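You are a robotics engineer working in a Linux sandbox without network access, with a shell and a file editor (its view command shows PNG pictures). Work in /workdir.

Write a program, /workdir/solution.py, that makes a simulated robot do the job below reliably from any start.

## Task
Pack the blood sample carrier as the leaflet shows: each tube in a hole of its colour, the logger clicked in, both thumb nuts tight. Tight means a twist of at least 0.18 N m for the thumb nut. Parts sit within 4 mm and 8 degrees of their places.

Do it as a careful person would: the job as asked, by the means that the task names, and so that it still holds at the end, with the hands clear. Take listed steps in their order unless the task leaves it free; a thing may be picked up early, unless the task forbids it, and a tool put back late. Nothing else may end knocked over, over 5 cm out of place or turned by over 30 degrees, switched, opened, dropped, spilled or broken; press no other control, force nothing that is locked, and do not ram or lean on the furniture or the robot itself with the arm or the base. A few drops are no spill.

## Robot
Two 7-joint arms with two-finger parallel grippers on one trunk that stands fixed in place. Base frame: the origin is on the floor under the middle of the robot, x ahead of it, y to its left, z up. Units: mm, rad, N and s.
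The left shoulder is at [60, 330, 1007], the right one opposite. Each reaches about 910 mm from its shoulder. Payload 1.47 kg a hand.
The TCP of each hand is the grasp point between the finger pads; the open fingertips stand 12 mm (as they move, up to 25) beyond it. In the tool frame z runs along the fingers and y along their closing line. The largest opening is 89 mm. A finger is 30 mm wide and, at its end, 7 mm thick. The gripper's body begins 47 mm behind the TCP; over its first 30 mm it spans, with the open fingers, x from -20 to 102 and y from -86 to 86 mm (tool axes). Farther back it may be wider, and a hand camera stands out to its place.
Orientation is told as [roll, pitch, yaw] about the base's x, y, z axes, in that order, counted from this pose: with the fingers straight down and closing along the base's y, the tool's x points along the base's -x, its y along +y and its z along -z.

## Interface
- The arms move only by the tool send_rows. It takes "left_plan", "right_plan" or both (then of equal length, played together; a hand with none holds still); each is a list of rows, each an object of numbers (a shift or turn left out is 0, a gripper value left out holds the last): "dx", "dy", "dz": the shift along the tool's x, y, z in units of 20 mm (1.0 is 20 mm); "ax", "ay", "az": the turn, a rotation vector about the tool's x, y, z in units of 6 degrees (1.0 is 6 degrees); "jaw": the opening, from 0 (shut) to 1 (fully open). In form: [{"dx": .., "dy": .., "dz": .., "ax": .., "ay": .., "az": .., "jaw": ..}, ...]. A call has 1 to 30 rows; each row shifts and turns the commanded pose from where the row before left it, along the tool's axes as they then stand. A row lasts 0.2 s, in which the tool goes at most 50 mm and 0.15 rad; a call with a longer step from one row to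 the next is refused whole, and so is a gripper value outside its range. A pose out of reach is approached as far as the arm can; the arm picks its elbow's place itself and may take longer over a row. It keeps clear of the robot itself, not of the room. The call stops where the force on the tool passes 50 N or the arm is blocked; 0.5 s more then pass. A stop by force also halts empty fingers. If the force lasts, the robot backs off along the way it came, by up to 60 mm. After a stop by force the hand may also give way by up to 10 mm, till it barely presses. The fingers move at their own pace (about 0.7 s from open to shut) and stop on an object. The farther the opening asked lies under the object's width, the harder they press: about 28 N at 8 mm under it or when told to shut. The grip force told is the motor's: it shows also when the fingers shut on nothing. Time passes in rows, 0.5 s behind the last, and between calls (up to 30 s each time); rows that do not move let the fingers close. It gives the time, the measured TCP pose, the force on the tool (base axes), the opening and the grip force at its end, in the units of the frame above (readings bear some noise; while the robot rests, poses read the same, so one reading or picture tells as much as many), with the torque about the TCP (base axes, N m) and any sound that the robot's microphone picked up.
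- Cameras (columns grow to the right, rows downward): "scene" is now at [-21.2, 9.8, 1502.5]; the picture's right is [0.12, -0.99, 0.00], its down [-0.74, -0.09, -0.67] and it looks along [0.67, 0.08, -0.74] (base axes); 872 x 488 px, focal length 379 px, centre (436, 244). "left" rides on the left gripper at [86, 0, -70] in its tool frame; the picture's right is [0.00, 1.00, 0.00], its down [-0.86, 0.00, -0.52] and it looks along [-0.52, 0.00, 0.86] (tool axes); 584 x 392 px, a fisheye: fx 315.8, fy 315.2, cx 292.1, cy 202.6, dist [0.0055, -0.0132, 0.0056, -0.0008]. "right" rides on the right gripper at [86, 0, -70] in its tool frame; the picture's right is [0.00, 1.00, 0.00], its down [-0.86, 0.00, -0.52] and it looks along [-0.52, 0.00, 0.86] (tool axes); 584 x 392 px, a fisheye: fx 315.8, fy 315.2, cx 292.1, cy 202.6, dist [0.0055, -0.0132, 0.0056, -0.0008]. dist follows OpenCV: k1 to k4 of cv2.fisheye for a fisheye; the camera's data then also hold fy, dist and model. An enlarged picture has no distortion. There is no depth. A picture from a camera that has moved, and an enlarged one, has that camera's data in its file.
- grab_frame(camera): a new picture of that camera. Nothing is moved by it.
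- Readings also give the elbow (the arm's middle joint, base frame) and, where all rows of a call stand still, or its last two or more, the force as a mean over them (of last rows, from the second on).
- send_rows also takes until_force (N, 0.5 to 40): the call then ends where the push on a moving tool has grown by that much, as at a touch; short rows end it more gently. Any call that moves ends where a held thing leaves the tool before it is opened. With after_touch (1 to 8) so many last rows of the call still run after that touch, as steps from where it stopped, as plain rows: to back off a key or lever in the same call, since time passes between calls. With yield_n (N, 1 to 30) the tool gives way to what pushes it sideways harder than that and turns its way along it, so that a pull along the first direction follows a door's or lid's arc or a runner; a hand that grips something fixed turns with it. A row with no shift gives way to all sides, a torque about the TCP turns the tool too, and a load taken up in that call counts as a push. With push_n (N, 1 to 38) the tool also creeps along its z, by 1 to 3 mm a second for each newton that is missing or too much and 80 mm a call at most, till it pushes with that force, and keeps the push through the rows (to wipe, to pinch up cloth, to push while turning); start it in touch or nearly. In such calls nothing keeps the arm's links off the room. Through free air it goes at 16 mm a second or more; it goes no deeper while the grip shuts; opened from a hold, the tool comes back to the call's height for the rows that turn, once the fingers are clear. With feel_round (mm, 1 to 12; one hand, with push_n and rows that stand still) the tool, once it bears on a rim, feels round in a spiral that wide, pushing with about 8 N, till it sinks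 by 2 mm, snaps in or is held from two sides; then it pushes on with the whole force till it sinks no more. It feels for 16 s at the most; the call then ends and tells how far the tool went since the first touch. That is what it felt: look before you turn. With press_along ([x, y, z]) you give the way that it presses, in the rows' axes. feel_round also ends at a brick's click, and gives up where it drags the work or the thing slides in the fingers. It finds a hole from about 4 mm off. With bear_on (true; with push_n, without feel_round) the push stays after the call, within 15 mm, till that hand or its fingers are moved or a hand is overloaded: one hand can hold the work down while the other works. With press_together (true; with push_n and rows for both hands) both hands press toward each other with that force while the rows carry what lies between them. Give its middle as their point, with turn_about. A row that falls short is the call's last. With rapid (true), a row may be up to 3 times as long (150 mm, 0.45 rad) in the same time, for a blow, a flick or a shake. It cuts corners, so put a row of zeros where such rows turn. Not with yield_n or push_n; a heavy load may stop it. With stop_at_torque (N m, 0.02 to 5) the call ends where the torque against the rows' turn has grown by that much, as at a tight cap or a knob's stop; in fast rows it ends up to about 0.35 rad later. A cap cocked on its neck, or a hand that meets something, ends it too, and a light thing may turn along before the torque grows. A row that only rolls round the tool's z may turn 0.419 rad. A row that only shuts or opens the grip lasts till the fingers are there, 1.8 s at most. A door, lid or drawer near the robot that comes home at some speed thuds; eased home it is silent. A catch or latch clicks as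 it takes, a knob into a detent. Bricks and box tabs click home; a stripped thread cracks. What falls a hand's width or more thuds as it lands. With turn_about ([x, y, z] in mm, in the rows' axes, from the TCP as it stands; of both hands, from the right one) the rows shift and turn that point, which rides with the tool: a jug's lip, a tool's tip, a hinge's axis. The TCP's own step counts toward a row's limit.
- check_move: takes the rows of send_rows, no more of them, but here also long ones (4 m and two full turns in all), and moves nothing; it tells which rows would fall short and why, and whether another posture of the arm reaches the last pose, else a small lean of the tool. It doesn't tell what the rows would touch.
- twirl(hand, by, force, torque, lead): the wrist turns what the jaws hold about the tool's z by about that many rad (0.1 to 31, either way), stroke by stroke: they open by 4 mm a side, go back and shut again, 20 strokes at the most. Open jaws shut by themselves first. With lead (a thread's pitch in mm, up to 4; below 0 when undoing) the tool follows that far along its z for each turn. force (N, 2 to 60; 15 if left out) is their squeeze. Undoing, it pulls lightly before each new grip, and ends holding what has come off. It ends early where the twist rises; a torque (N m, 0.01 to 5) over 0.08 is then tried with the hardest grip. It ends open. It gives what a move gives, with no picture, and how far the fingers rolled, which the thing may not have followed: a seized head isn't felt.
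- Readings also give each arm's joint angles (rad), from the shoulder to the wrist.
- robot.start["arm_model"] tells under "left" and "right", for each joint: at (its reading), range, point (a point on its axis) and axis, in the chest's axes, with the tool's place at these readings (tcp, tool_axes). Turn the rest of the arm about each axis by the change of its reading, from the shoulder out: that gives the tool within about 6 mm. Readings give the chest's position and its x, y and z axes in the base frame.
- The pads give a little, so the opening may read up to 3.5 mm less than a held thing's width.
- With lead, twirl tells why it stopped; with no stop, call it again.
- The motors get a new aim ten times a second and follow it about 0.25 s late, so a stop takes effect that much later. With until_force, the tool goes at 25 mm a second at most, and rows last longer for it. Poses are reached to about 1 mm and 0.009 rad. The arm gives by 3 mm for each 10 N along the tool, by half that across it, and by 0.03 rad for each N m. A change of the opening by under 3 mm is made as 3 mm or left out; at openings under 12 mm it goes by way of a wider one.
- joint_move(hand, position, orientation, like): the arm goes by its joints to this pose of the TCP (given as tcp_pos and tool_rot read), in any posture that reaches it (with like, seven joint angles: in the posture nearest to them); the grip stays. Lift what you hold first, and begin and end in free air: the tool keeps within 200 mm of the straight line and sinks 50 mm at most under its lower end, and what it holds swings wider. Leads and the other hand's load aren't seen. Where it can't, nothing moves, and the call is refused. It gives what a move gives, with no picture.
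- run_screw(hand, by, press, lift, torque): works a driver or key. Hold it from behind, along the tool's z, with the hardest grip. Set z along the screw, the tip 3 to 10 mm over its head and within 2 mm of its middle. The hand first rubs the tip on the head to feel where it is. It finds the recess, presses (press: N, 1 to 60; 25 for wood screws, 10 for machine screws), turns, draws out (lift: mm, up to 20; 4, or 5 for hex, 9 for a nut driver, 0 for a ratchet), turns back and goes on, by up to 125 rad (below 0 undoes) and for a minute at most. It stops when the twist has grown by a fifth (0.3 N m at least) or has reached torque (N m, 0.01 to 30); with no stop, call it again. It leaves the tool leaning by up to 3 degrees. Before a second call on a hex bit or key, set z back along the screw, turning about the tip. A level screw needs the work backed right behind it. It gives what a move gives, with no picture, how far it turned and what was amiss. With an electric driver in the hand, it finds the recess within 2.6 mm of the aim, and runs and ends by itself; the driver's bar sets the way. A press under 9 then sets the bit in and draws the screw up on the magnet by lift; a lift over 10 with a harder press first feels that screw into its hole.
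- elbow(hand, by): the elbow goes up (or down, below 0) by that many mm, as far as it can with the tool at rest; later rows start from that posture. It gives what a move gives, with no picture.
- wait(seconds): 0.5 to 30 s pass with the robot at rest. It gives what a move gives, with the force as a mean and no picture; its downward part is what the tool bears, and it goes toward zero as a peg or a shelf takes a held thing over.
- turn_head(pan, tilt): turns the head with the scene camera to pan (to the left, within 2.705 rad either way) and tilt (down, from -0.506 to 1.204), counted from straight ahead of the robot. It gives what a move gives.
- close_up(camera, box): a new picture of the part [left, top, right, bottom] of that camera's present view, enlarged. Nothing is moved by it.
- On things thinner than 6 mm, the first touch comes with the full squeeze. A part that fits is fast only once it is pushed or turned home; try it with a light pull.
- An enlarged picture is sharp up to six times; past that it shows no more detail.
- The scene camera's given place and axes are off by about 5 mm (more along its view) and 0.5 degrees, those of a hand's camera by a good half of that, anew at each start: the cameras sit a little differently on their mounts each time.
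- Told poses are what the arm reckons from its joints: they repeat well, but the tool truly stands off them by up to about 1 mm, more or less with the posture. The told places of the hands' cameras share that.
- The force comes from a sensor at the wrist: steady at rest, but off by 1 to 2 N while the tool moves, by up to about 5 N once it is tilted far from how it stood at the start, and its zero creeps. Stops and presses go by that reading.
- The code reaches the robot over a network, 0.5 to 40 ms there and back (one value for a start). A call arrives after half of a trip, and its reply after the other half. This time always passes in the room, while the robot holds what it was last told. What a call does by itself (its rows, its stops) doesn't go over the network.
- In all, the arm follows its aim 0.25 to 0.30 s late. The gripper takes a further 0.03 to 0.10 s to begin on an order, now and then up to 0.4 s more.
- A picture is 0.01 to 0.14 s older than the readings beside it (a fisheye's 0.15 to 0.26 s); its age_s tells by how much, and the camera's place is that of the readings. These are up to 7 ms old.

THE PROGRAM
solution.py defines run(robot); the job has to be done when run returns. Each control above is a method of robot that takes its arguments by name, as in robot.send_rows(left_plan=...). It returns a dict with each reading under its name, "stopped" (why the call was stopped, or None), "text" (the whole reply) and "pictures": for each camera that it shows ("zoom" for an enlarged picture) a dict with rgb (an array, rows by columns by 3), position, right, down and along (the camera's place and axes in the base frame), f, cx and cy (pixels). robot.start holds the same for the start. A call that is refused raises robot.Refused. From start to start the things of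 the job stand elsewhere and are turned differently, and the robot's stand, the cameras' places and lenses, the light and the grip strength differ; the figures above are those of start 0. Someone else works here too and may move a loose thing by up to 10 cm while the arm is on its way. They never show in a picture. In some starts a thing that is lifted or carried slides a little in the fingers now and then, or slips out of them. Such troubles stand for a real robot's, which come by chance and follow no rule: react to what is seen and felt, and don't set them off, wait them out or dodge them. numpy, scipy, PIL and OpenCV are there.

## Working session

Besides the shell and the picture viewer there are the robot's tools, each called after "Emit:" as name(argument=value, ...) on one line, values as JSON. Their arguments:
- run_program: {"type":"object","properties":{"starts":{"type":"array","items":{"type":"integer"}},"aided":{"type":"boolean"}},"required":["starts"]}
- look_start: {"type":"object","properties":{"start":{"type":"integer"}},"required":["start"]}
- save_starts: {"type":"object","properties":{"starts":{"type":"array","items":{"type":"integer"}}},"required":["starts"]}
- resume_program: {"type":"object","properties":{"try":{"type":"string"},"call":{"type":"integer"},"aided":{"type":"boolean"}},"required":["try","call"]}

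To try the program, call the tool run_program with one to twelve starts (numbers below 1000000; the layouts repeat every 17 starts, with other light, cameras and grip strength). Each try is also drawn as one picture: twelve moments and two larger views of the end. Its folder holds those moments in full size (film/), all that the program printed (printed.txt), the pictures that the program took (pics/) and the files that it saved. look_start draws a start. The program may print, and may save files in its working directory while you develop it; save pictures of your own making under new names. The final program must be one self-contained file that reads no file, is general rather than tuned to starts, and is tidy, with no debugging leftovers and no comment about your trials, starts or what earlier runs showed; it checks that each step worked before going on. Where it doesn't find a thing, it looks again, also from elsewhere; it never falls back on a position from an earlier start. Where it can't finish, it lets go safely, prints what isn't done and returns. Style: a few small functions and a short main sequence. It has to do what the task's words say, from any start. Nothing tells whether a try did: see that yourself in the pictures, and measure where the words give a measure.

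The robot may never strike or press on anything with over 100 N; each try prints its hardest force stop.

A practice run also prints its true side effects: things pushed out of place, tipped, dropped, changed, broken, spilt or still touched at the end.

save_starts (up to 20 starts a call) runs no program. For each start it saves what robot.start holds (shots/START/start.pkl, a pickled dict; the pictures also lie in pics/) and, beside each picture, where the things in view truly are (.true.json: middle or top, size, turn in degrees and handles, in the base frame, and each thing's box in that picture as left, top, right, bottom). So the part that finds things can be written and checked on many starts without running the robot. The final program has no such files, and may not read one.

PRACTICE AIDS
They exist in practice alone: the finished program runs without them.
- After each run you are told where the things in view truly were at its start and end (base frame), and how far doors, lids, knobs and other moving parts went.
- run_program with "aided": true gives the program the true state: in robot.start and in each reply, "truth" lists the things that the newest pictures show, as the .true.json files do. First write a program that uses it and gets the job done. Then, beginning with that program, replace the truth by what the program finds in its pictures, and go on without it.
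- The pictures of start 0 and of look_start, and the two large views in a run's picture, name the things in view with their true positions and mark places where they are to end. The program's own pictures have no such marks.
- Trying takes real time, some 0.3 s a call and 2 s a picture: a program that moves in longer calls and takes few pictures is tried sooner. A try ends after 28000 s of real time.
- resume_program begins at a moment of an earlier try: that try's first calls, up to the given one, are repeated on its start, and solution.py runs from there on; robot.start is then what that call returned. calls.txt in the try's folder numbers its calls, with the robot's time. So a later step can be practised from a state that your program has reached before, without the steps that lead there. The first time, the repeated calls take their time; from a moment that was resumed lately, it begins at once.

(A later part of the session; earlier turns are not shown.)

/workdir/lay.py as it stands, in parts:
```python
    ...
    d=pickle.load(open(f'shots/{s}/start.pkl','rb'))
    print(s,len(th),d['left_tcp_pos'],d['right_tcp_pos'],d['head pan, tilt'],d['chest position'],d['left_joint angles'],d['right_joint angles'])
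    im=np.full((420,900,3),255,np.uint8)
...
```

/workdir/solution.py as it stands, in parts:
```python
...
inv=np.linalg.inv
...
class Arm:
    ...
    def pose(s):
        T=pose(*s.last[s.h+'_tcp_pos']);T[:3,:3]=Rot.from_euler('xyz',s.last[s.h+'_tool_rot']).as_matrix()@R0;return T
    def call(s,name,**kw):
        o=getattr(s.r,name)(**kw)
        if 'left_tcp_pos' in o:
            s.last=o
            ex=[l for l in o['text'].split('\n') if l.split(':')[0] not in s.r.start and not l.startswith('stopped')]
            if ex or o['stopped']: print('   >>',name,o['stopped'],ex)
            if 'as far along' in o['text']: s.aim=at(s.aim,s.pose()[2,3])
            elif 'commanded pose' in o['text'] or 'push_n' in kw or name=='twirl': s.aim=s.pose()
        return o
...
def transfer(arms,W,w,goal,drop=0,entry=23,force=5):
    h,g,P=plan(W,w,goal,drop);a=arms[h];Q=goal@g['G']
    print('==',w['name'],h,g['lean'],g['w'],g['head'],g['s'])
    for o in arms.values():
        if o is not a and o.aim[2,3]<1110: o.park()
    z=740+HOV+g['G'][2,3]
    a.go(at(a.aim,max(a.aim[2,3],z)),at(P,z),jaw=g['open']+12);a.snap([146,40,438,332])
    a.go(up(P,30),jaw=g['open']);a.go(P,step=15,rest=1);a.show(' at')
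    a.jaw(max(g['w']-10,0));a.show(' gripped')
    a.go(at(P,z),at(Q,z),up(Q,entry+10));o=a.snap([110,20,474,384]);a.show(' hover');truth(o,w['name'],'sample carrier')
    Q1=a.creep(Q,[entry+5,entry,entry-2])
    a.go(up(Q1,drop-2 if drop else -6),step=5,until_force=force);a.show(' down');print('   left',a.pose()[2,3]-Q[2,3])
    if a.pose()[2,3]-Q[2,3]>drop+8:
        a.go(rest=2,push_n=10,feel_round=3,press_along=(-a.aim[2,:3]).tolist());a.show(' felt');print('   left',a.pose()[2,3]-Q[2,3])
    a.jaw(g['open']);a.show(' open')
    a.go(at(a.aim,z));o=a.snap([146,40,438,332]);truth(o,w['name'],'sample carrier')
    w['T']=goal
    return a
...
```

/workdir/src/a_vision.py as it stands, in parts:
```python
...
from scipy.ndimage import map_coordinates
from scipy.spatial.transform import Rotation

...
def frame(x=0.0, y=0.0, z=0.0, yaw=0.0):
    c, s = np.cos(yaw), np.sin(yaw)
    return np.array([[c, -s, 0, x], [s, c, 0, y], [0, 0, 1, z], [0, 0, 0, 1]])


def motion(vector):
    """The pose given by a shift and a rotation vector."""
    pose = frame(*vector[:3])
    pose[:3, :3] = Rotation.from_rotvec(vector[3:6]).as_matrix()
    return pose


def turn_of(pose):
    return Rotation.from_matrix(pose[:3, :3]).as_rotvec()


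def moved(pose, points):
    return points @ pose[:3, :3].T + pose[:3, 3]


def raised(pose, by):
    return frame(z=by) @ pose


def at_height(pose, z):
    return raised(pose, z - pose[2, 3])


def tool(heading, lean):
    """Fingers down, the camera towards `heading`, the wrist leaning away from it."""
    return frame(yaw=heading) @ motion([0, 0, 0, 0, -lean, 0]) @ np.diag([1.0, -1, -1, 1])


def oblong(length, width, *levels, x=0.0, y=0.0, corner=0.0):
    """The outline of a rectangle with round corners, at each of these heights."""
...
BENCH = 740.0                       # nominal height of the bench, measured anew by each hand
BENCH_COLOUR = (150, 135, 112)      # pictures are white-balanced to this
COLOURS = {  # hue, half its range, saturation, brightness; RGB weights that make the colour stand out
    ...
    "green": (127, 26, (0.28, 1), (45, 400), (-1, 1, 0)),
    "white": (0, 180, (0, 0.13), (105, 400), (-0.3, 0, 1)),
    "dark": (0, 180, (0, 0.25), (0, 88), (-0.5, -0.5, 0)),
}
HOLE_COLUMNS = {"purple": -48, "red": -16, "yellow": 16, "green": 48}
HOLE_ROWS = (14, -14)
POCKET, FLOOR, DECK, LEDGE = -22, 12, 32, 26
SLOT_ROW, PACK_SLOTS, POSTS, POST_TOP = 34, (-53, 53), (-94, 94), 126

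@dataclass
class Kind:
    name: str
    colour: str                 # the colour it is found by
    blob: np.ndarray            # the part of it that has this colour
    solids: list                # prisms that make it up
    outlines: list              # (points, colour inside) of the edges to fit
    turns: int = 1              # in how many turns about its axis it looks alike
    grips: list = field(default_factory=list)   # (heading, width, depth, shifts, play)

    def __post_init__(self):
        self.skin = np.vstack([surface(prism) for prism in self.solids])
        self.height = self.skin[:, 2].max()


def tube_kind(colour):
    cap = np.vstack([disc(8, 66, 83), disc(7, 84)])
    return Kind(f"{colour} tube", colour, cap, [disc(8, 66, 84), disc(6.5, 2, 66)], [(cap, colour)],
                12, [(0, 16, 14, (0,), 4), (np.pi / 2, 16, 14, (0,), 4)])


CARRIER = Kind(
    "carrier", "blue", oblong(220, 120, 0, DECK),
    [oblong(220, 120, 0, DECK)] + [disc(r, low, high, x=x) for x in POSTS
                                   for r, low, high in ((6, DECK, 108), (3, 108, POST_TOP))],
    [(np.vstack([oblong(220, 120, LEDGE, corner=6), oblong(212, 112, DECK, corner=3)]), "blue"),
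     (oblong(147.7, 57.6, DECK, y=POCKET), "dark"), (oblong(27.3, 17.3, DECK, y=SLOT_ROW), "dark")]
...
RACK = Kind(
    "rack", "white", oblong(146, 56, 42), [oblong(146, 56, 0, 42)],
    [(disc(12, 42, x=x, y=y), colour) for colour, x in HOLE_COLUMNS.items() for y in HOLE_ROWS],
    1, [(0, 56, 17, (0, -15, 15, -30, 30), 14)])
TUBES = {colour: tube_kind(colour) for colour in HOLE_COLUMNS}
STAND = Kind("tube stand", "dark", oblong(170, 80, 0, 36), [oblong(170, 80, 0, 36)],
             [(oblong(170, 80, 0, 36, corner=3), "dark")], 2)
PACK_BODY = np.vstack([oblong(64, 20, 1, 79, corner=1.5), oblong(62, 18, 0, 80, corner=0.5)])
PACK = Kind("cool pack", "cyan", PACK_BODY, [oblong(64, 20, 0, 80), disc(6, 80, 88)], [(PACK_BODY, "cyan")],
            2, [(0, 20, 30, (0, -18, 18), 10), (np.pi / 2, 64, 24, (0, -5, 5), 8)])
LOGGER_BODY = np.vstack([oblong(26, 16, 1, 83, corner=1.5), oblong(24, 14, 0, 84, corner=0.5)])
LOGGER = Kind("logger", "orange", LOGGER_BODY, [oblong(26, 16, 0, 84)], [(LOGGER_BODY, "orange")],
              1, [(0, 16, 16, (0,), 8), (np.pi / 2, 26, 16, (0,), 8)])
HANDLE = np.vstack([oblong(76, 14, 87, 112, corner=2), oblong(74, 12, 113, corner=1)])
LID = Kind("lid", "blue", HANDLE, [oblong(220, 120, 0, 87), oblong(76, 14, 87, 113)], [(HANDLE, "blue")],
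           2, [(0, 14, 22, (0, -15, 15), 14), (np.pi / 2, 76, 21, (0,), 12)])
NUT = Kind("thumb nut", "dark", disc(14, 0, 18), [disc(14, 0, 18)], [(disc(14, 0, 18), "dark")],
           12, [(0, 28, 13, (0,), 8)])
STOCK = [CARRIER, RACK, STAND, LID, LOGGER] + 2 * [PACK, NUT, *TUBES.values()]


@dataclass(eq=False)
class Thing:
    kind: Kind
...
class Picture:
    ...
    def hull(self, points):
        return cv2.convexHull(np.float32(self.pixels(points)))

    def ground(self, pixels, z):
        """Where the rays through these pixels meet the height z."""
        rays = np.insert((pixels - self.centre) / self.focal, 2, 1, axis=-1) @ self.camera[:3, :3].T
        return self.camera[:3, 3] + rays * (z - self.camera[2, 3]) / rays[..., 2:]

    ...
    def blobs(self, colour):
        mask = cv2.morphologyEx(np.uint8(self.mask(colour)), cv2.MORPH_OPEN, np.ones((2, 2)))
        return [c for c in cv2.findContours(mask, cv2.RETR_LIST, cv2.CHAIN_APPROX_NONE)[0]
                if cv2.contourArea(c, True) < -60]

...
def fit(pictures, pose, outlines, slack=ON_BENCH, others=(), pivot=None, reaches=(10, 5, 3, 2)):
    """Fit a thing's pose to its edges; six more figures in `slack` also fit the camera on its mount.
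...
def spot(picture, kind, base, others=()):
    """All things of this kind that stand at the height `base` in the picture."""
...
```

```bash
cd /workdir && python3 - <<'E'
s=open('src/a_vision.py').read()
s=s.replace("""        mask = cv2.morphologyEx(np.uint8(self.mask(colour)), cv2.MORPH_OPEN, np.ones((2, 2)))
""","""        mask = cv2.morphologyEx(np.uint8(self.mask(colour)), cv2.MORPH_OPEN, np.ones((3, 3)))
        mask = cv2.morphologyEx(mask, cv2.MORPH_CLOSE, np.ones((5, 5)))
""") if 0 else s.replace("cv2.morphologyEx(np.uint8(self.mask(colour)), cv2.MORPH_OPEN, np.ones((2, 2)))","cv2.morphologyEx(np.uint8(self.mask(colour)), cv2.MORPH_CLOSE, np.ones((5, 5)))")
s=s.replace('"white": (0, 180, (0, 0.13)','"white": (0, 180, (0, 0.15)')
s=s.replace("""    "dark": (0, 180, (0, 0.25), (0, 88), (-0.5, -0.5, 0)),
""","""    "dark": (0, 180, (0, 0.25), (0, 88), (-0.5, -0.5, 0)),
    "glass": (0, 180, (0, 0.2), (88, 400), (-1, 0, 0.5)),
""")
s=s.replace("""STAND = Kind("tube stand", "dark", oblong(170, 80, 0, 36), [oblong(170, 80, 0, 36)],
             [(oblong(170, 80, 0, 36, corner=3), "dark")], 2)
""","""STAND = Kind("tube stand", "dark", oblong(170, 80, 0, 36), [oblong(170, 80, 0, 36)], [], 2)
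""")
s=s.replace("STOCK = [CARRIER, RACK, STAND, LID, LOGGER] + 2 * [PACK, NUT, *TUBES.values()]","STOCK = {CARRIER: 1, RACK: 1, LID: 1, LOGGER: 1, PACK: 2, NUT: 2, **dict.fromkeys(TUBES.values(), 2)}")
s=s.replace("@dataclass\nclass Kind","@dataclass(eq=False)\nclass Kind")
s=s.replace("""    grips: list = field(default_factory=list)   # (heading, width, depth, shifts, play)
""","""    holds: list = field(default_factory=list)   # ways to grip it: heading, width, depth, shifts, play
    drops: tuple = (0,)         # from how high it may slide into its seat
    base: float = 0             # its height over the bench where it is stored
""")
s=s.replace("12, [(0, 16, 14, (0,), 4), (np.pi / 2, 16, 14, (0,), 4)])","12, [(0, 16, 15, (0,), 5)], (0, 8, 17), 6)")
s=s.replace("(np.pi / 2, 64, 24, (0, -5, 5), 8)])","(np.pi / 2, 64, 20, (0, -5, 5), 8)], (0, 8))")
s=s.replace("(np.pi / 2, 26, 16, (0,), 8)])","(np.pi / 2, 26, 15, (0,), 8)], (0, 7, 13))")
s=s.replace("from scipy.spatial.transform","from scipy.spatial import cKDTree\nfrom scipy.spatial.transform")
open('src/a_vision.py','w').write(s)
E
cat > src/b_arm.py <<'E'


# ---------------------------------------------------------------- the arms

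class Trouble(Exception):
    """A step did not go as planned."""


FAR_VIEW, NEAR_VIEW = [142, 0, 442, 300], [110, 10, 474, 374]
CAMERA, CAMERA_TILT = np.array([86, 0, -70]), 0.543
FULL_STRETCH = 640


def fingertip(opening):
    """How far the fingertips stand beyond the TCP."""
    return 25 - max(opening - 15, 0) ** 2 / 420


def hand_boxes(opening):
    """Lower and upper corners of the boxes that hold the hand's half on the tool's +y side."""
    tip, inner, links = fingertip(opening), opening / 2, 55 + 0.3 * opening
    boxes = np.array([
        [-15, 15, inner, inner + 7, tip - 40, tip],                         # pad
        [-9, 9, inner, inner + 13.5, tip - 45, tip - 8],                    # back of the finger
        [-15, 15, inner, (inner + 13.5 + links) / 2, -32, tip - 38],        # links
        [-17, 17, inner, links, -77, -32],
        [-20, 28, 0, 52, -80, -47], [-40, 40, 0, 52, -160, -80],            # body
        [0, 108, 0, 20, -110, -60], [-55, 55, 0, 55, -310, -160]])          # camera, wrist
    return boxes[:, ::2], boxes[:, 1::2]


def lowest(pose, opening):
    """The height of the hand's lowest point."""
    low, high = hand_boxes(opening)
    up = pose[2, :3] * (1, np.sign(pose[2, 1]) * -1, 1)
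    return pose[2, 3] + np.minimum(low * up, high * up).sum(1).min()


def clearance(pose, opening, points):
    """The gap between the hand and these points, counted up to 20 mm."""
    points = moved(inv(pose), points)
    points[:, 1] = abs(points[:, 1])
    points = points[(points[:, 1] < 105) & (points[:, 0] > -75) & (points[:, 0] < 130) & (points[:, 2] < 45)]
    low, high = hand_boxes(opening)
    gaps = np.maximum(np.maximum(low[:, None] - points, points - high[:, None]), 0)
    return np.sqrt((gaps ** 2).sum(2).min(initial=400))


class Arm:
    def __init__(self, robot, name):
        self.robot, self.name, self.side = robot, name, 1 if name == "left" else -1
        self.shoulder = np.add(robot.start["chest position"], (60, 330 * self.side, 0))
        self.reading = robot.start
        self.aim = self.pose()      # the pose last commanded
        self.mount, self.balance, self.bench = np.eye(4), None, BENCH
        self.rest = frame(480, 430 * self.side, 1120) @ tool(0, 0.36)

    def read(self, key):
        return self.reading[f"{self.name}_{key}"]

    def pose(self):
        pose = frame(*self.read("tcp_pos"))
        pose[:3, :3] = Rotation.from_euler("xyz", self.read("tool_rot")).as_matrix() @ np.diag([-1, 1, -1])
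        return pose

    def to_wrist(self, pose):
        return pose[:3, 3] - 246.9 * pose[:3, 2] - self.shoulder

    def stretch(self, pose):
        """How far upper arm and forearm have to span for this pose."""
        span = self.to_wrist(pose)
        axial = span @ pose[:3, 2]
        return np.hypot(axial, np.sqrt(span @ span - axial ** 2) - 76)

    def bearing(self, pose):
        """The direction of the arm, and how far the hand is twisted from it."""
        x, y, _ = self.to_wrist(pose)
        arm = np.arctan2(y, x)
        return arm, (np.arctan2(pose[0, 1], -pose[1, 1]) - arm + np.pi) % (2 * np.pi) - np.pi

    def in_reach(self, pose):
        """The pose, drawn towards the shoulder as far as is needed."""
        inward = (self.shoulder - pose[:3, 3])[:2]
        for _ in range(300):
            if self.stretch(pose) > FULL_STRETCH + 3:
                pose = frame(*inward / norm(inward)) @ pose
        return pose

    def path(self, start, end, step):
        """Poses on the way, turning the wrist the way round that keeps it off its stops."""
        first, last = sum(self.bearing(start)), sum(self.bearing(end))
        tilt = turn_of(inv(frame(yaw=-first) @ start) @ frame(yaw=-last) @ end)
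        shift = end[:3, 3] - start[:3, 3]
        count = int(np.ceil(max(norm(shift) / step, (abs(last - first) + norm(tilt)) / 0.14, 1e-3)))
        poses = [frame(*(start[:3, 3] + t * shift), t * (last - first)) @ frame(*-start[:3, 3]) @ start
                 @ motion([0, 0, 0, *(t * tilt)]) for t in np.arange(1, count + 1) / count]
        return [self.in_reach(pose) for pose in poses]

    def send(self, poses, jaw=None, **guards):
        """Play one row for each pose; tells whether an asked-for touch or twist ended them."""
        rows = []
        for pose in poses:
            step = inv(self.aim) @ pose
            values = [*step[:3, 3] / 20, *np.degrees(turn_of(step)) / 6]
            rows.append(dict(zip(("dx", "dy", "dz", "ax", "ay", "az"), map(float, values))))
            self.aim = pose
        if jaw is not None:
            rows[0]["jaw"] = float(np.clip(jaw / 89, 0, 1))
        self.reading = self.robot.send_rows(**{f"{self.name}_plan": rows}, **guards)
        stopped = self.reading["stopped"] or ""
        if "as far along" in stopped and "until_force" in guards:
            self.aim = at_height(self.aim, self.pose()[2, 3])
        elif stopped or "out of reach" in self.reading["text"]:
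            self.aim = self.pose()
            if not (guards and "asked" in stopped or "feel_round" in guards):
                raise Trouble(stopped or f"the {self.name} arm cannot reach there")
        return bool(stopped)

    def go(self, *goals, step=32, pause=0, jaw=None, **guards):
        poses = [self.aim]
        for goal in goals:
            poses += self.path(poses[-1], goal, step)
        poses = poses[1:] + pause * poses[-1:]
        return any(self.send(poses[k:k + 30], jaw, **guards) for k in range(0, len(poses), 30))

    def jaw(self, opening):
        self.go(pause=2, jaw=opening)
        return self.read("width")

    def unfold(self):
        """Into the rest pose, in a posture that leaves the wrist free to turn both ways."""
        self.go(frame(*np.subtract((420, 430 * self.side, 1100), self.aim[:3, 3])) @ self.aim)
        angles = Rotation.from_matrix(self.rest[:3, :3] @ np.diag([-1, 1, -1])).as_euler("xyz")
        self.reading = self.robot.joint_move(hand=self.name, position=self.rest[:3, 3].tolist(),
                                             orientation=angles.tolist(), like=[0, 0.2, 0, 1.9, 0, 1.2, 0])
        self.aim = self.rest

    def look(self, box):
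        """A picture with the arm at rest."""
        self.go(pause=2)
        lag = inv(self.aim) @ self.pose()
        if norm(lag[:3, 3]) > 2.5 or norm(turn_of(lag)) > 0.015:
            self.aim = self.pose()
        shot = self.robot.close_up(camera=self.name, box=box)["pictures"]["zoom"]
        if self.balance is None:
            self.balance = BENCH_COLOUR / np.median(shot["rgb"][100:440].reshape(-1, 3), axis=0)
        low, high = hand_boxes(self.read("width"))
        fingers = [moved(self.pose(), np.array(list(product(*zip(a, b)))) * (1, side, 1))
                   for a, b in zip(low[:4], high[:4]) for side in (1, -1)]
        return Picture(shot, self.balance, self.mount, fingers)

    def viewpoint(self, target, distance, attitude):
        """The pose from which the target shows above the fingers."""
        sight = np.array([-np.sin(CAMERA_TILT - 0.2), 0, np.cos(CAMERA_TILT - 0.2)])
        return frame(*target) @ attitude @ frame(*(-distance * sight - CAMERA))


# ---------------------------------------------------------------- choosing grips

@dataclass(eq=False)
class Grip:
    pose: np.ndarray            # the hand's pose on the thing
    width: float
    opening: float              # before gripping and after letting go
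    cost: float


def grips(kind):
    """All ways to hold a thing from above, with the hand leaning about its closing line."""
    found = []
    for (heading, width, depth, shifts, play), lean in product(kind.holds, np.radians(np.arange(-30, 56, 5))):
        for shift, flip in product(shifts, (0, np.pi) if kind.turns == 1 else (0,)):
            top = 80 if kind is PACK else kind.height
            cover = depth - 15 * abs(np.sin(lean))
            tip = frame(yaw=heading + flip) @ frame(shift + cover / 2 * np.tan(lean), 0, top - cover)
            cost = (lean / 0.5) ** 2 * (3 if lean < 0 else 1) + (shift / 25) ** 2
            found.append(Grip(tip @ tool(0, lean) @ frame(z=-fingertip(width)), width, width + play, cost))
    return found


def stance(arm, kind, grip, pose, points, ceiling, drops=(0,)):
    """The best way to be at a thing with this grip: (cost, the thing's pose so turned, drop), or None."""
    options = []
    for turn, drop in product(range(kind.turns), drops):
        turned = pose @ frame(yaw=2 * np.pi * turn / kind.turns)
        hand = raised(turned, drop) @ grip.pose
        stretch = max(arm.stretch(hand), arm.stretch(at_height(turned, ceiling) @ grip.pose))
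        twist = abs(arm.bearing(hand)[1])
        if stretch < FULL_STRETCH and twist < 2.5:
            options.append((max(stretch - 610, 0) / 25 + 0.3 * twist ** 2 + drop / 10, turned, drop))
    best = None
    for cost, turned, drop in sorted(options, key=lambda option: option[0]):
        if best is None or cost + 0.4 < best[0]:
            gap = clearance(raised(turned, drop) @ grip.pose, grip.opening, points)
            if gap > 2 and (best is None or cost + 8 / gap < best[0]):
                best = (cost + 8 / gap, turned, drop)
    return best
E
cat > src/c_job.py <<'E'


# ---------------------------------------------------------------- the bench

def leaflet_points(picture):
    """Points on the leaflet, which stands at the back and runs out of the top of the picture."""
    points = [np.zeros((0, 3))]
    for blob in picture.blobs("white"):
        if blob[:, 0, 1].min() < 3 and cv2.contourArea(blob) > 1200:
            rim = picture.ground(blob[:, 0], BENCH)
            lanes = np.round(rim[:, 1] / 12)
            foot = np.array([rim[lanes == lane][rim[lanes == lane, 0].argmin()] for lane in np.unique(lanes)])
            points += [foot + (0.2 * z, 0, z) for z in range(0, 300, 15)]
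    return np.vstack(points)


def apart(a, b):
    return norm(a[:2, 3] - b[:2, 3])


class Bench:
    """What is known of the things on the bench, and the looking that keeps it true."""

    def __init__(self, robot):
        self.arms = [Arm(robot, "left"), Arm(robot, "right")]
        self.things, self.leaflet = [], np.zeros((0, 3))
        self.carrier = None

    def loose(self, kind):
        return [t for t in self.things if t.kind is kind and t.seat is None]

    def solids(self, *but):
        return [solid for t in self.things if t not in but for solid in t.solids()]

    def points(self, *but):
        return np.vstack([moved(t.pose, t.kind.skin) for t in self.things if t not in but] + [self.leaflet])

    def ceiling(self):
        """The height at which things are carried over all the others."""
        return max([BENCH + POST_TOP] + [solid[:, 2].max() for solid in self.solids()]) + 10

    def rise(self, arm):
        arm.go(raised(arm.aim, max(self.ceiling() - lowest(arm.aim, arm.read("width")), 0)))

    def travel(self, arm, *goals, **options):
        """Move one arm over the things, with the other one out of its way."""
        for other in self.arms:
            if other is not arm and not np.allclose(other.aim, other.rest, atol=5):
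                self.rise(other)
                other.go(other.rest)
        self.rise(arm)
        arm.go(*goals, **options)

    def is_free(self, thing):
        """Whether a thing seen could truly stand there: not in the leaflet, not in another thing."""
        if len(self.leaflet):
            beside = self.leaflet[abs(self.leaflet[:, 1] - thing.pose[1, 3]) < 12]
            if len(beside) and beside[:, 0].min() < thing.pose[0, 3]:
                return False
        return not any(cv2.pointPolygonTest(cv2.convexHull(np.float32(other.solids()[0][:, :2])),
                                            thing.pose[:2, 3].tolist(), True) > -5
                       for other in self.things if other.kind is not STAND or not thing.kind.base)

    def take_stock(self, views):
        """Forget the things that have gone from their places, and take in those newly seen."""
        for arm, picture in views:
            for thing in [t for t in self.things if t.seat is None and t.kind not in (STAND, CARRIER)]:
                pose, support, visible, _ = fit([picture], thing.pose, thing.kind.outlines, others=self.solids(thing))
                if visible > 0.6 and support < 0.45:
                    self.things.remove(thing)
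        for kind, count in STOCK.items():
            if sum(t.kind is kind for t in self.things) < count:
                seen = [t for arm, picture in views for t in spot(picture, kind, arm.bench + kind.base)]
                for thing in sorted(seen, key=lambda t: -t.score):
                    if sum(t.kind is kind for t in self.things) < count and self.is_free(thing):
                        self.things.append(thing)

    def survey(self, lanes=(400, 135), x=590):
        """Look over the whole bench, each hand over its own half."""
        views = []
        for arm in self.arms:
            for y in lanes:
                self.travel(arm, frame(x, y * arm.side, 1160) @ tool(0, 0.36), jaw=89)
                views.append((arm, arm.look(FAR_VIEW)))
        if not len(self.leaflet):
            self.leaflet = np.vstack([leaflet_points(picture) for _, picture in views])
        self.take_stock(views)
        tubes = np.array([t.pose[:2, 3] for t in self.things if t.kind.base and t.seat is None])
        if len(tubes) == 8:
            x, y = np.linalg.svd(tubes - tubes.mean(0))[2][0]
            self.things = [t for t in self.things if t.kind is not STAND]
            self.things.append(Thing(STAND, frame(*tubes.mean(0), BENCH, np.arctan2(y, x))))

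    def find(self, kind):
        """The loose things of a kind; looks again, from other places, if none is known."""
        for lanes, x in (((400, 135), 590), ((520, 280, 20), 640), ((280, 0), 500)):
            if not self.loose(kind):
                self.survey(lanes, x)
        if not self.loose(kind):
            raise Trouble(f"no {kind.name} found")
        return self.loose(kind)

    def set_carrier(self, pose):
        self.carrier.pose = pose
        for thing in self.things:
            if thing.seat is not None:
                thing.pose = pose @ thing.seat

    def calibrate(self, arm):
        """Find how the hand's camera truly sits, from several views of the carrier."""
        pictures = []
        for heading, lean, roll in ((0, 0.5, 0), (-0.6, 0.5, -1.3), (0, 0.8, 0), (0.6, 0.5, 1.3)):
            attitude = tool(heading - 0.3 * arm.side, lean) @ frame(yaw=roll)
            self.travel(arm, arm.viewpoint(self.carrier.pose[:3, 3] + (0, 0, DECK), 330, attitude))
            pictures.append(arm.look(FAR_VIEW))
        pose, support, _, arm.mount = fit(pictures, at_height(self.carrier.pose, BENCH), CARRIER.outlines,
                                          (30, 30, 0.2, 1e-4, 1e-4, 0.3, 5, 5, 5, 0.02, 0.02, 0.02),
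                                          self.solids(self.carrier), reaches=(20, 12, 8, 5, 3, 2))
        if support < 0.6:
            raise Trouble("the carrier does not show clearly")
        arm.bench = pose[2, 3]
        self.set_carrier(pose)
        log("calibrated", arm.name, support, arm.mount[:3, 3], turn_of(arm.mount), pose)


# ---------------------------------------------------------------- moving things

def plan(bench, things, goal):
    """The best (cost, arm, thing, grip, pose, goal, drop) to bring one of these things to the goal."""
    kind, ceiling, plans = things[0].kind, bench.ceiling(), []
    for thing in things:
        points = bench.points(thing)
        for arm, grip in product(bench.arms, grips(kind)):
            start = stance(arm, kind, grip, thing.pose, points, ceiling)
            end = start and stance(arm, kind, grip, goal, points, ceiling, kind.drops)
            if end:
                plans.append((grip.cost + start[0] + end[0], arm, thing, grip, start[1], *end[1:]))
    return min(plans, key=lambda p: p[0], default=None)


def pick(bench, arm, thing, grip, pose):
    """Look at the thing from close by, grip it and lift it; gives its pose in the hand."""
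    kind, hand = thing.kind, pose @ grip.pose
    hover = at_height(pose, bench.ceiling()) @ grip.pose
    bench.travel(arm, raised(hand, bench.ceiling() - lowest(hand, grip.opening)), jaw=grip.opening + 10)
    for height in (None, 45):
        if height and arm.aim[2, 3] > hand[2, 3] + height + 20:
            arm.go(raised(hand, height), until_force=6)
        elif height:
            break
        picture = arm.look(NEAR_VIEW)
        pose, support, visible, _ = fit([picture], at_height(pose, arm.bench + kind.base), kind.outlines,
                                        others=bench.solids(thing), reaches=(20, 10, 5, 3, 2))
        log("  at", kind.name, support, visible, pose, pic=picture, draw=[(pose, kind)])
        if support < 0.6 or apart(pose @ grip.pose, hand) > 8:
            bench.things.remove(thing)
            raise Trouble(f"the {kind.name} is not where it was")
        hand = pose @ grip.pose
    thing.pose = pose
    arm.go(raised(hand, 35), jaw=grip.opening, pause=1)
    if arm.go(hand, step=5, until_force=5):
        raise Trouble(f"the fingers met something at the {kind.name}")
    held = inv(arm.pose()) @ pose
    width = arm.jaw(grip.width - 10)
    log("  gripped", width, arm.read("grip_force"), held @ grip.pose)
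    if abs(width - grip.width) > 3.5:
        raise Trouble(f"the {kind.name} is not in the grip")
    bench.things.remove(thing)
    arm.go(raised(hand, 45), step=10)
    arm.go(hover)
    return frame(y=-(held @ grip.pose)[1, 3]) @ held


def measure(bench, arm, kind, held):
    """From one picture: the carrier's pose, and the pose of the held thing in the hand."""
    picture, hand = arm.look(NEAR_VIEW), arm.pose()
    pose, support, visible, _ = fit([picture], hand @ held, kind.outlines, (1, 0.3, 1, 0.003, 0.02, 0.01), pivot=hand,
                                    reaches=(20, 10, 5, 3, 2))
    carried = [raised(np.eye(4), 0)] and Thing(kind, pose).solids()
    carrier, csupport, cvisible, _ = fit([picture], at_height(bench.carrier.pose, arm.bench), CARRIER.outlines,
                                       (3, 3, 0.1, 1e-4, 1e-4, 0.03), bench.solids(bench.carrier) + carried)
    log("  held", support, visible, inv(hand) @ pose @ inv(held), "carrier", csupport, cvisible, carrier,
        pic=picture, draw=[(pose, kind), (carrier, CARRIER)])
    bench.set_carrier(carrier)
    return inv(hand) @ pose


def insert(bench, arm, kind, held, seat, entry, drop):
    """Lower the held thing into its seat, which it enters `entry` mm above it."""
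    target = bench.carrier.pose @ seat @ inv(held)
    arm.go(at_height(bench.carrier.pose @ seat, bench.ceiling()) @ inv(held), raised(target, entry + 12))
    for attempt in range(6):
        held = measure(bench, arm, kind, held)
        goal = bench.carrier.pose @ seat
        target = goal @ inv(held)
        for height in (entry + 7, entry + 4, entry + 2):
            arm.go(raised(target, height), step=8, pause=1)
            error = raised(goal, height)[:3, 3] - (arm.pose() @ held)[:3, 3]
            target = frame(*0.6 * error) @ target
            log("    error", error, turn_of(arm.pose() @ held @ inv(goal)))
        arm.go(raised(target, entry - 4), step=1.5, until_force=4)
        gap = (arm.pose() @ held)[2, 3] - goal[2, 3]
        log("    gap", gap, (arm.pose() @ held)[:3, 3] - goal[:3, 3], arm.read("ft_force"))
        if gap < entry - 2.5:
            arm.go(raised(target, drop or -2), step=3, until_force=7)
            gap = (arm.pose() @ held)[2, 3] - goal[2, 3]
            log("    gap", gap, (arm.pose() @ held)[:3, 3] - goal[:3, 3], arm.read("ft_force"))
            if gap < drop + 3:
                return held
        arm.go(raised(target, entry + 10), step=8)
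    raise Trouble(f"the {kind.name} does not go in")


def pack(bench, kind, seat, entry):
    cost, arm, thing, grip, pose, goal, drop = plan(bench, bench.find(kind), bench.carrier.pose @ seat)
    log("==", kind.name, arm.name, cost, "width", grip.width, "lean", np.degrees(np.arccos(-grip.pose[2, 2])), "drop", drop)
    turned = inv(bench.carrier.pose) @ goal
    held = pick(bench, arm, thing, grip, pose)
    insert(bench, arm, kind, held, turned, entry, drop)
    arm.jaw(grip.opening)
    arm.go(raised(arm.aim, 25), step=8)
    thing.seat = turned
    bench.things.append(thing)
    bench.set_carrier(bench.carrier.pose)
    bench.rise(arm)
    picture = arm.look(NEAR_VIEW)
    pose, support, visible, _ = fit([picture], thing.pose, kind.outlines, (2, 2, 2, 0.01, 0.01, 0.03), bench.solids(thing, bench.carrier))
    log("  placed", support, visible, inv(thing.pose) @ pose, pic=picture, draw=[(pose, kind)])
    return arm


def run(robot):
    bench = Bench(robot)
    for arm in bench.arms:
        arm.unfold()
    bench.carrier = bench.find(CARRIER)[0]
    for arm in bench.arms[::-1]:
        bench.calibrate(arm)
    for t in bench.things: log(t.kind.name, t.score, t.pose)
    pack(bench, RACK, frame(0, POCKET, FLOOR), DECK - FLOOR)
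    for colour, x in HOLE_COLUMNS.items():
        for y in HOLE_ROWS:
            pack(bench, TUBES[colour], frame(x, POCKET + y, FLOOR + 4), 38)
    for x in PACK_SLOTS:
        pack(bench, PACK, frame(x, SLOT_ROW, FLOOR), DECK - FLOOR)
    pack(bench, LOGGER, frame(0, SLOT_ROW, FLOOR), DECK - FLOOR)
    pack(bench, LID, frame(0, 0, LEDGE), 17)
E
cat > src/z_debug.py <<'E'


# ---- development only
_N = [0]
def _fmt(a):
    if isinstance(a, np.ndarray) and a.shape == (4, 4):
        r = np.degrees(turn_of(a))
        return "<%.1f %.1f %.1f|%.1f %.1f %.1f>" % (*a[:3, 3], *r)
    if isinstance(a, np.ndarray): return "[" + " ".join(("%.3f" if abs(a).max() < .03 else "%.1f") % v for v in a) + "]"
    if isinstance(a, (float, np.floating)): return "%.2f" % a
    return str(a)
_LOG = open("log.txt", "w")
def log(*args, pic=None, draw=()):
    tag = ""
    if pic is not None:
        _N[0] += 1; tag = "#%d" % _N[0]
        im = np.ascontiguousarray(np.clip(pic.rgb[..., ::-1], 0, 255).astype(np.uint8))
        for pose, kind in draw:
            for V, c in kind.outlines:
                cv2.polylines(im, [np.round(pic.hull(moved(pose, V)) * 16).astype(np.int32)], True, (0, 255, 255), 1, cv2.LINE_AA, 4)
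        cv2.imwrite("o%03d.jpg" % _N[0], im)
        import pickle
        pickle.dump(dict(camera=pic.camera, focal=pic.focal, centre=pic.centre, draw=[(p, k.name) for p, k in draw], **pic.debug), open("o%03d.pkl" % _N[0], "wb"))
    print(*map(_fmt, args), tag, file=_LOG, flush=True)
_look = Arm.look
def _look2(self, box):
    p = _look(self, box); p.debug = dict(hand=self.pose(), width=self.read("width"), balance=self.balance, jpg=cv2.imencode(".png", np.clip(p.rgb[..., ::-1], 0, 255).astype(np.uint8))[1]); return p
Arm.look = _look2
_send = Arm.send
_SEEN = set()
def _send2(self, poses, jaw=None, **guards):
    try: return _send(self, poses, jaw, **guards)
    finally:
        o = self.reading
        ex = [l for l in o["text"].split("\n") if l.split(":")[0] not in self.robot.start and not any(k in l for k in ("mean force", "joints allow", "stops so far", "as much as was asked"))]
        if ex: log("   >>", o["t"], ex)
Arm.send = _send2
E
cat > build.sh <<'E'
cd /workdir; cat src/a_vision.py src/b_arm.py src/c_job.py > solution.py; [ "$1" = final ] || cat src/z_debug.py >> solution.py
E
sh build.sh; sed -i 's/kinds=list.*/kinds=list(STOCK)/' src/t_spot.py; python3 src/t_spot.py | cut -c1-150
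```

```text
0 0.6s stand [] car:0.89 rac:0.92 lid:0.52 pac:0.98 pac:0.83 log:0.96 nut:0.90 nut:0.94 | false 2 []
1 0.7s stand [] car:0.90 rac:0.95 lid:MISS pac:0.97 pac:0.92 log:0.89 nut:0.83 nut:0.95 | false 2 []
2 0.6s stand [] car:0.92 rac:0.95 lid:0.83 pac:0.96 pac:0.95 log:0.94 nut:0.92 nut:0.94 | false 3 []
3 0.6s stand [] car:0.89 rac:0.95 lid:0.63 pac:0.92 pac:0.87 log:0.91 nut:0.97 nut:0.96 | false 2 []
4 0.7s stand [] car:0.90 rac:0.92 lid:0.75 pac:0.88 pac:0.93 log:0.97(2) nut:0.95 nut:0.94 | false 5 []
5 0.7s stand [] car:0.91 rac:0.96 lid:0.69 pac:0.89 pac:0.95 log:0.95 nut:0.87 nut:0.90 | false 5 []
6 0.6s stand [] car:0.94 rac:0.94 lid:0.51 pac:0.94 pac:0.92 log:0.95 nut:0.85 nut:0.95 | false 4 ['yellow tube@551,233:0.58']
7 0.7s stand [] car:0.94 rac:0.91 lid:0.67 pac:0.93 pac:0.95 log:0.89 nut:0.89 nut:0.90 | false 3 []
8 0.7s stand [] car:0.95 rac:0.89 lid:0.64 pac:0.96 pac:0.90 log:0.95 nut:0.96 nut:0.78 | false 3 []
9 0.7s stand [] car:0.95 rac:0.94 lid:0.67 pac:0.98 pac:0.95 log:0.93 nut:0.93 nut:0.88 | false 3 []
10 0.7s stand [] car:0.95 rac:0.98 lid:0.78 pac:0.92 pac:0.95 log:0.92 nut:0.96 nut:0.90 | false 4 []
11 0.7s stand [] car:0.93 rac:0.93 lid:0.78 pac:0.94 pac:0.88 log:0.92 nut:0.79 nut:0.96 | false 0 []
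12 0.6s stand [] car:0.94 rac:0.96 lid:0.88 pac:0.92 pac:0.89 log:0.84 nut:0.91 nut:0.96 | false 4 []
13 0.7s stand [] car:0.91 rac:0.93 lid:0.67 pac:0.96 pac:0.95 log:0.97 nut:0.96 nut:0.94 | false 3 []
14 0.7s stand [] car:0.94 rac:0.91 lid:0.86 pac:0.95 pac:0.93 log:0.96 nut:0.97 nut:0.86 | false 4 []
15 0.7s stand [] car:0.72 rac:0.91 lid:0.69 pac:0.97 pac:0.90 log:0.97 nut:0.92 nut:0.97 | false 5 ['red tube@600,281:0.56']
16 0.6s stand [] car:0.94 rac:0.95 lid:0.75 pac:0.94 pac:0.94 log:0.95 nut:0.97 nut:0.78 | false 2 []
```

Emit:
run_program(starts=[12], aided=true)

```text
start 12: the program crashed; ended at 107 s after 69 calls; force stops 0; side effects: none; picture: runs/013_start12/film.png
truly, at the start (base frame, mm): sample carrier middle [660.0, 27.0, 803.0], turned -91.0 degrees; white tube rack middle [549.0, 295.0, 761.0], turned -91.0 degrees; carrier lid middle [753.0, -288.0, 796.0], turned 148.0 degrees; purple sample tube middle [661.0, 255.0, 788.0], turned -79.0 degrees; purple sample tube middle [706.0, 222.0, 788.0], turned -79.0 degrees; red sample tube middle [646.0, 333.0, 788.0], turned -29.0 degrees; red sample tube middle [691.0, 301.0, 788.0], turned -29.0 degrees; yellow sample tube middle [669.0, 215.0, 788.0], turned -104.0 degrees; yellow sample tube middle [684.0, 340.0, 788.0], turned -104.0 degrees; green sample tube middle [654.0, 294.0, 788.0], turned -54.0 degrees; green sample tube middle [699.0, 262.0, 788.0], turned -54.0 degrees; cool pack middle [797.0, 126.0, 784.0], turned -96.0 degrees; cool pack middle [546.0, -140.0, 784.0], turned -140.0 degrees; temperature logger middle [563.0, 147.0, 782.0], turned -75.0 degrees; thumb nut middle [522.0, -245.0, 749.0], turned -57.0 degrees; thumb nut middle [550.0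, 59.0, 749.0], turned -142.0 degrees
truly, at the end (base frame, mm): sample carrier middle [660.0, 27.0, 803.0], turned -91.0 degrees; white tube rack middle [542.0, 299.0, 761.0], turned -87.0 degrees; carrier lid middle [753.0, -288.0, 796.0], turned 148.0 degrees; purple sample tube middle [661.0, 255.0, 788.0], turned -79.0 degrees; purple sample tube middle [706.0, 222.0, 788.0], turned -79.0 degrees; red sample tube middle [646.0, 333.0, 788.0], turned -29.0 degrees; red sample tube middle [691.0, 301.0, 788.0], turned -29.0 degrees; yellow sample tube middle [669.0, 215.0, 788.0], turned -104.0 degrees; yellow sample tube middle [684.0, 340.0, 788.0], turned -104.0 degrees; green sample tube middle [654.0, 294.0, 788.0], turned -54.0 degrees; green sample tube middle [699.0, 262.0, 788.0], turned -54.0 degrees; cool pack middle [797.0, 126.0, 784.0], turned -96.0 degrees; cool pack middle [546.0, -140.0, 784.0], turned -140.0 degrees; temperature logger middle [563.0, 147.0, 782.0], turned -75.0 degrees; thumb nut middle [522.0, -245.0, 749.0], turned -57.0 degrees; thumb nut middle [550.0, 59.0, 749.0], turned -142.0 degrees
Traceback (most recent call last):
  File "solution.py", line 740, in run
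    pack(bench, RACK, frame(0, POCKET, FLOOR), DECK - FLOOR)
    ~~~~^^^^^^^^^^^^^^^^^^^^^^^^^^^^^^^^^^^^^^^^^^^^^^^^^^^^
  File "solution.py", line 718, in pack
    held = pick(bench, arm, thing, grip, pose)
  File "solution.py", line 669, in pick
    arm.go(raised(hand, 45), step=10)
    ~~~~~~^^^^^^^^^^^^^^^^^^^^^^^^^^^
  File "solution.py", line 427, in go
    return any(self.send(poses[k:k + 30], jaw, **guards) for k in range(0, len(poses), 30))
  File "solution.py", line 427, in <genexpr>
    return any(self.send(poses[k:k + 30], jaw, **guards) for k in range(0, len(poses), 30))
               ~~~~~~~~~^^^^^^^^^^^^^^^^^^^^^^^^^^^^^^^^
  File "solution.py", line 779, in _send2
    try: return _send(self, poses, jaw, **guards)
                ~~~~~^^^^^^^^^^^^^^^^^^^^^^^^^^^^
  File "solution.py", line 419, in send
    raise Trouble(stopped or f"the {self.name} arm cannot reach there")
<run_path>.Trouble: stopped in row 5 (left hand): the held thing left the tool; the commanded pose is now the measured one
```

```bash
cd /workdir && ls runs/013_start12 runs/013_start12/* | head -30; f=$(find runs/013_start12 -name log.txt); cat $f; wc -l solution.py
```

```text
runs/013_start12/calls.txt
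runs/013_start12/film.png
runs/013_start12/log.txt
runs/013_start12/o001.jpg
runs/013_start12/o001.pkl
runs/013_start12/o002.jpg
runs/013_start12/o002.pkl
runs/013_start12/printed.txt
runs/013_start12/solution.py

runs/013_start12:
calls.txt
film
film.png
log.txt
o001.jpg
o001.pkl
o002.jpg
o002.pkl
pics
printed.txt
solution.py

runs/013_start12/film:
00_0s.png
01_15s.png
02_21s.png
03_37s.png
04_42s.png
05_54s.png
calibrated right 0.98 [-2.1 0.6 10.6] [0.007 -0.000 0.001] <659.7 26.7 739.4|-0.0 0.0 -90.7> 
calibrated left 0.98 [1.1 1.0 -1.5] [-0.002 0.003 -0.005] <658.5 28.0 739.5|-0.0 0.0 -90.3> 
carrier 0.94 <658.5 28.0 739.5|-0.0 0.0 -90.3> 
rack 0.96 <550.1 297.4 740.0|-0.0 -0.0 -91.4> 
lid 0.88 <754.9 -288.1 740.0|-0.0 -0.0 147.7> 
logger 0.89 <563.9 149.9 740.0|0.0 0.0 103.7> 
cool pack 0.93 <797.5 128.8 740.0|-0.0 -0.0 83.6> 
cool pack 0.88 <543.1 -142.0 740.0|-0.0 -0.0 39.9> 
thumb nut 0.96 <551.0 62.1 740.0|-0.0 0.0 2.0> 
thumb nut 0.86 <518.6 -250.2 740.0|-0.0 0.0 -0.9> 
purple tube 0.90 <662.1 256.7 746.0|-0.0 0.0 -1.3> 
purple tube 0.85 <706.3 225.1 746.0|-0.0 0.0 1.3> 
red tube 0.94 <647.2 334.6 746.0|0.0 0.0 -3.3> 
red tube 0.90 <691.8 303.0 746.0|-0.0 0.0 1.4> 
yellow tube 0.96 <684.4 341.8 746.0|0.0 -0.0 -1.1> 
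yellow tube 0.96 <669.1 217.9 746.0|-0.0 0.0 0.8> 
green tube 0.93 <654.5 295.8 746.0|-0.0 -0.0 0.6> 
green tube 0.92 <699.4 263.9 746.0|0.0 -0.0 1.7> 
tube stand 0.00 <676.9 279.8 740.0|0.0 0.0 100.6> 
== rack left 2.79 width 56 lean 10.00 drop 0 
  at rack 1.00 1.00 <548.5 296.8 739.5|-0.0 -0.0 -91.1> #1
  at rack 1.00 1.00 <548.7 297.2 739.5|0.0 0.0 -91.0> #2
  gripped 55.90 24.40 <0.2 0.5 0.2|0.0 -0.1 -0.0> 
   >> 107.10 ['stopped in row 5 (left hand): the held thing left the tool; the commanded pose is now the measured one'] 
784 solution.py
```

```bash
cd /workdir && python3 - <<'E'
s=open('src/c_job.py').read()
s=s.replace("def pack(bench, kind, seat, entry):","""def pack(bench, kind, seat, entry):
    for attempt in range(4):
        try:
            return pack1(bench, kind, seat, entry)
        except Trouble as trouble:
            log("TROUBLE", trouble); print("TROUBLE", kind.name, trouble)
            for arm in bench.arms:
                if arm.read("grip_force") > 5: arm.jaw(arm.read("width") + 10)
                bench.rise(arm)
    raise Trouble("gave up")


def click_home(bench, logger):
    top = logger.pose @ frame(z=LOGGER.height)
    points, options = bench.points(logger), []
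    for arm, heading, lean in product(bench.arms, np.radians(np.arange(-90, 91, 15)), np.radians(np.arange(0, 46, 5))):
        hand = frame(*top[:3, 3]) @ tool(heading, lean) @ frame(15 * (lean > 0) * -1, 0, -fingertip(0))
        if arm.stretch(raised(hand, 45)) < FULL_STRETCH:
            gap = clearance(raised(hand, -2), 0, points)
            if gap > 1.5: options.append((lean + 0.5 / gap + 0.1 * abs(arm.bearing(hand)[1]), arm, hand))
    _, arm, hand = min(options, key=lambda o: o[0])
    bench.travel(arm, raised(hand, bench.ceiling() - top[2, 3]), jaw=0)
    arm.go(raised(hand, 18), step=15)
    arm.go(raised(hand, -12), step=2, until_force=22)
    log("pressed", arm.pose() @ inv(hand), arm.read("ft_force"), arm.reading.get("heard"), hand)
    bench.rise(arm)


def pack1(bench, kind, seat, entry):""")
s=s.replace("    pack(bench, LID,","    click_home(bench, [t for t in bench.things if t.kind is LOGGER][0])\n    pack(bench, LID,")
open('src/c_job.py','w').write(s)
E
sh build.sh
```

```text
(no output)
```

Emit:
run_program(starts=[12], aided=true)

```text
start 12: the program crashed; ended at 394 s after 311 calls; force stops 0; side effects: none; picture: runs/014_start12/film.png
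truly, at the start (base frame, mm): sample carrier middle [660.0, 27.0, 803.0], turned -91.0 degrees; white tube rack middle [549.0, 295.0, 761.0], turned -91.0 degrees; carrier lid middle [753.0, -288.0, 796.0], turned 148.0 degrees; purple sample tube middle [661.0, 255.0, 788.0], turned -79.0 degrees; purple sample tube middle [706.0, 222.0, 788.0], turned -79.0 degrees; red sample tube middle [646.0, 333.0, 788.0], turned -29.0 degrees; red sample tube middle [691.0, 301.0, 788.0], turned -29.0 degrees; yellow sample tube middle [669.0, 215.0, 788.0], turned -104.0 degrees; yellow sample tube middle [684.0, 340.0, 788.0], turned -104.0 degrees; green sample tube middle [654.0, 294.0, 788.0], turned -54.0 degrees; green sample tube middle [699.0, 262.0, 788.0], turned -54.0 degrees; cool pack middle [797.0, 126.0, 784.0], turned -96.0 degrees; cool pack middle [546.0, -140.0, 784.0], turned -140.0 degrees; temperature logger middle [563.0, 147.0, 782.0], turned -75.0 degrees; thumb nut middle [522.0, -245.0, 749.0], turned -57.0 degrees; thumb nut middle [550.0, 59.0, 749.0], turned -142.0 degrees
truly, at the end (base frame, mm): sample carrier middle [660.0, 27.0, 803.0], turned -91.0 degrees; white tube rack middle [637.0, 28.0, 773.0], turned -91.0 degrees; carrier lid middle [753.0, -288.0, 796.0], turned 148.0 degrees; purple sample tube middle [651.0, 77.0, 802.0], turned -90.0 degrees; purple sample tube middle [832.0, -79.0, 747.0], turned 165.0 degrees; red sample tube middle [646.0, 333.0, 788.0], turned -29.0 degrees; red sample tube middle [691.0, 301.0, 788.0], turned -29.0 degrees; yellow sample tube middle [669.0, 215.0, 788.0], turned -104.0 degrees; yellow sample tube middle [684.0, 340.0, 788.0], turned -104.0 degrees; green sample tube middle [654.0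, 294.0, 788.0], turned -54.0 degrees; green sample tube middle [699.0, 262.0, 788.0], turned -54.0 degrees; cool pack middle [797.0, 126.0, 784.0], turned -96.0 degrees; cool pack middle [546.0, -140.0, 784.0], turned -140.0 degrees; temperature logger middle [563.0, 147.0, 782.0], turned -75.0 degrees; thumb nut middle [522.0, -245.0, 749.0], turned -57.0 degrees; thumb nut middle [550.0, 59.0, 749.0], turned -142.0 degrees
TROUBLE purple tube the purple tube does not go in
TROUBLE purple tube the purple tube does not go in
TROUBLE purple tube the purple tube is not where it was
TROUBLE purple tube the purple tube is not where it was
Traceback (most recent call last):
  File "solution.py", line 771, in run
    pack(bench, TUBES[colour], frame(x, POCKET + y, FLOOR + 4), 38)
    ~~~~^^^^^^^^^^^^^^^^^^^^^^^^^^^^^^^^^^^^^^^^^^^^^^^^^^^^^^^^^^^
  File "solution.py", line 723, in pack
    raise Trouble("gave up")
<run_path>.Trouble: gave up
```

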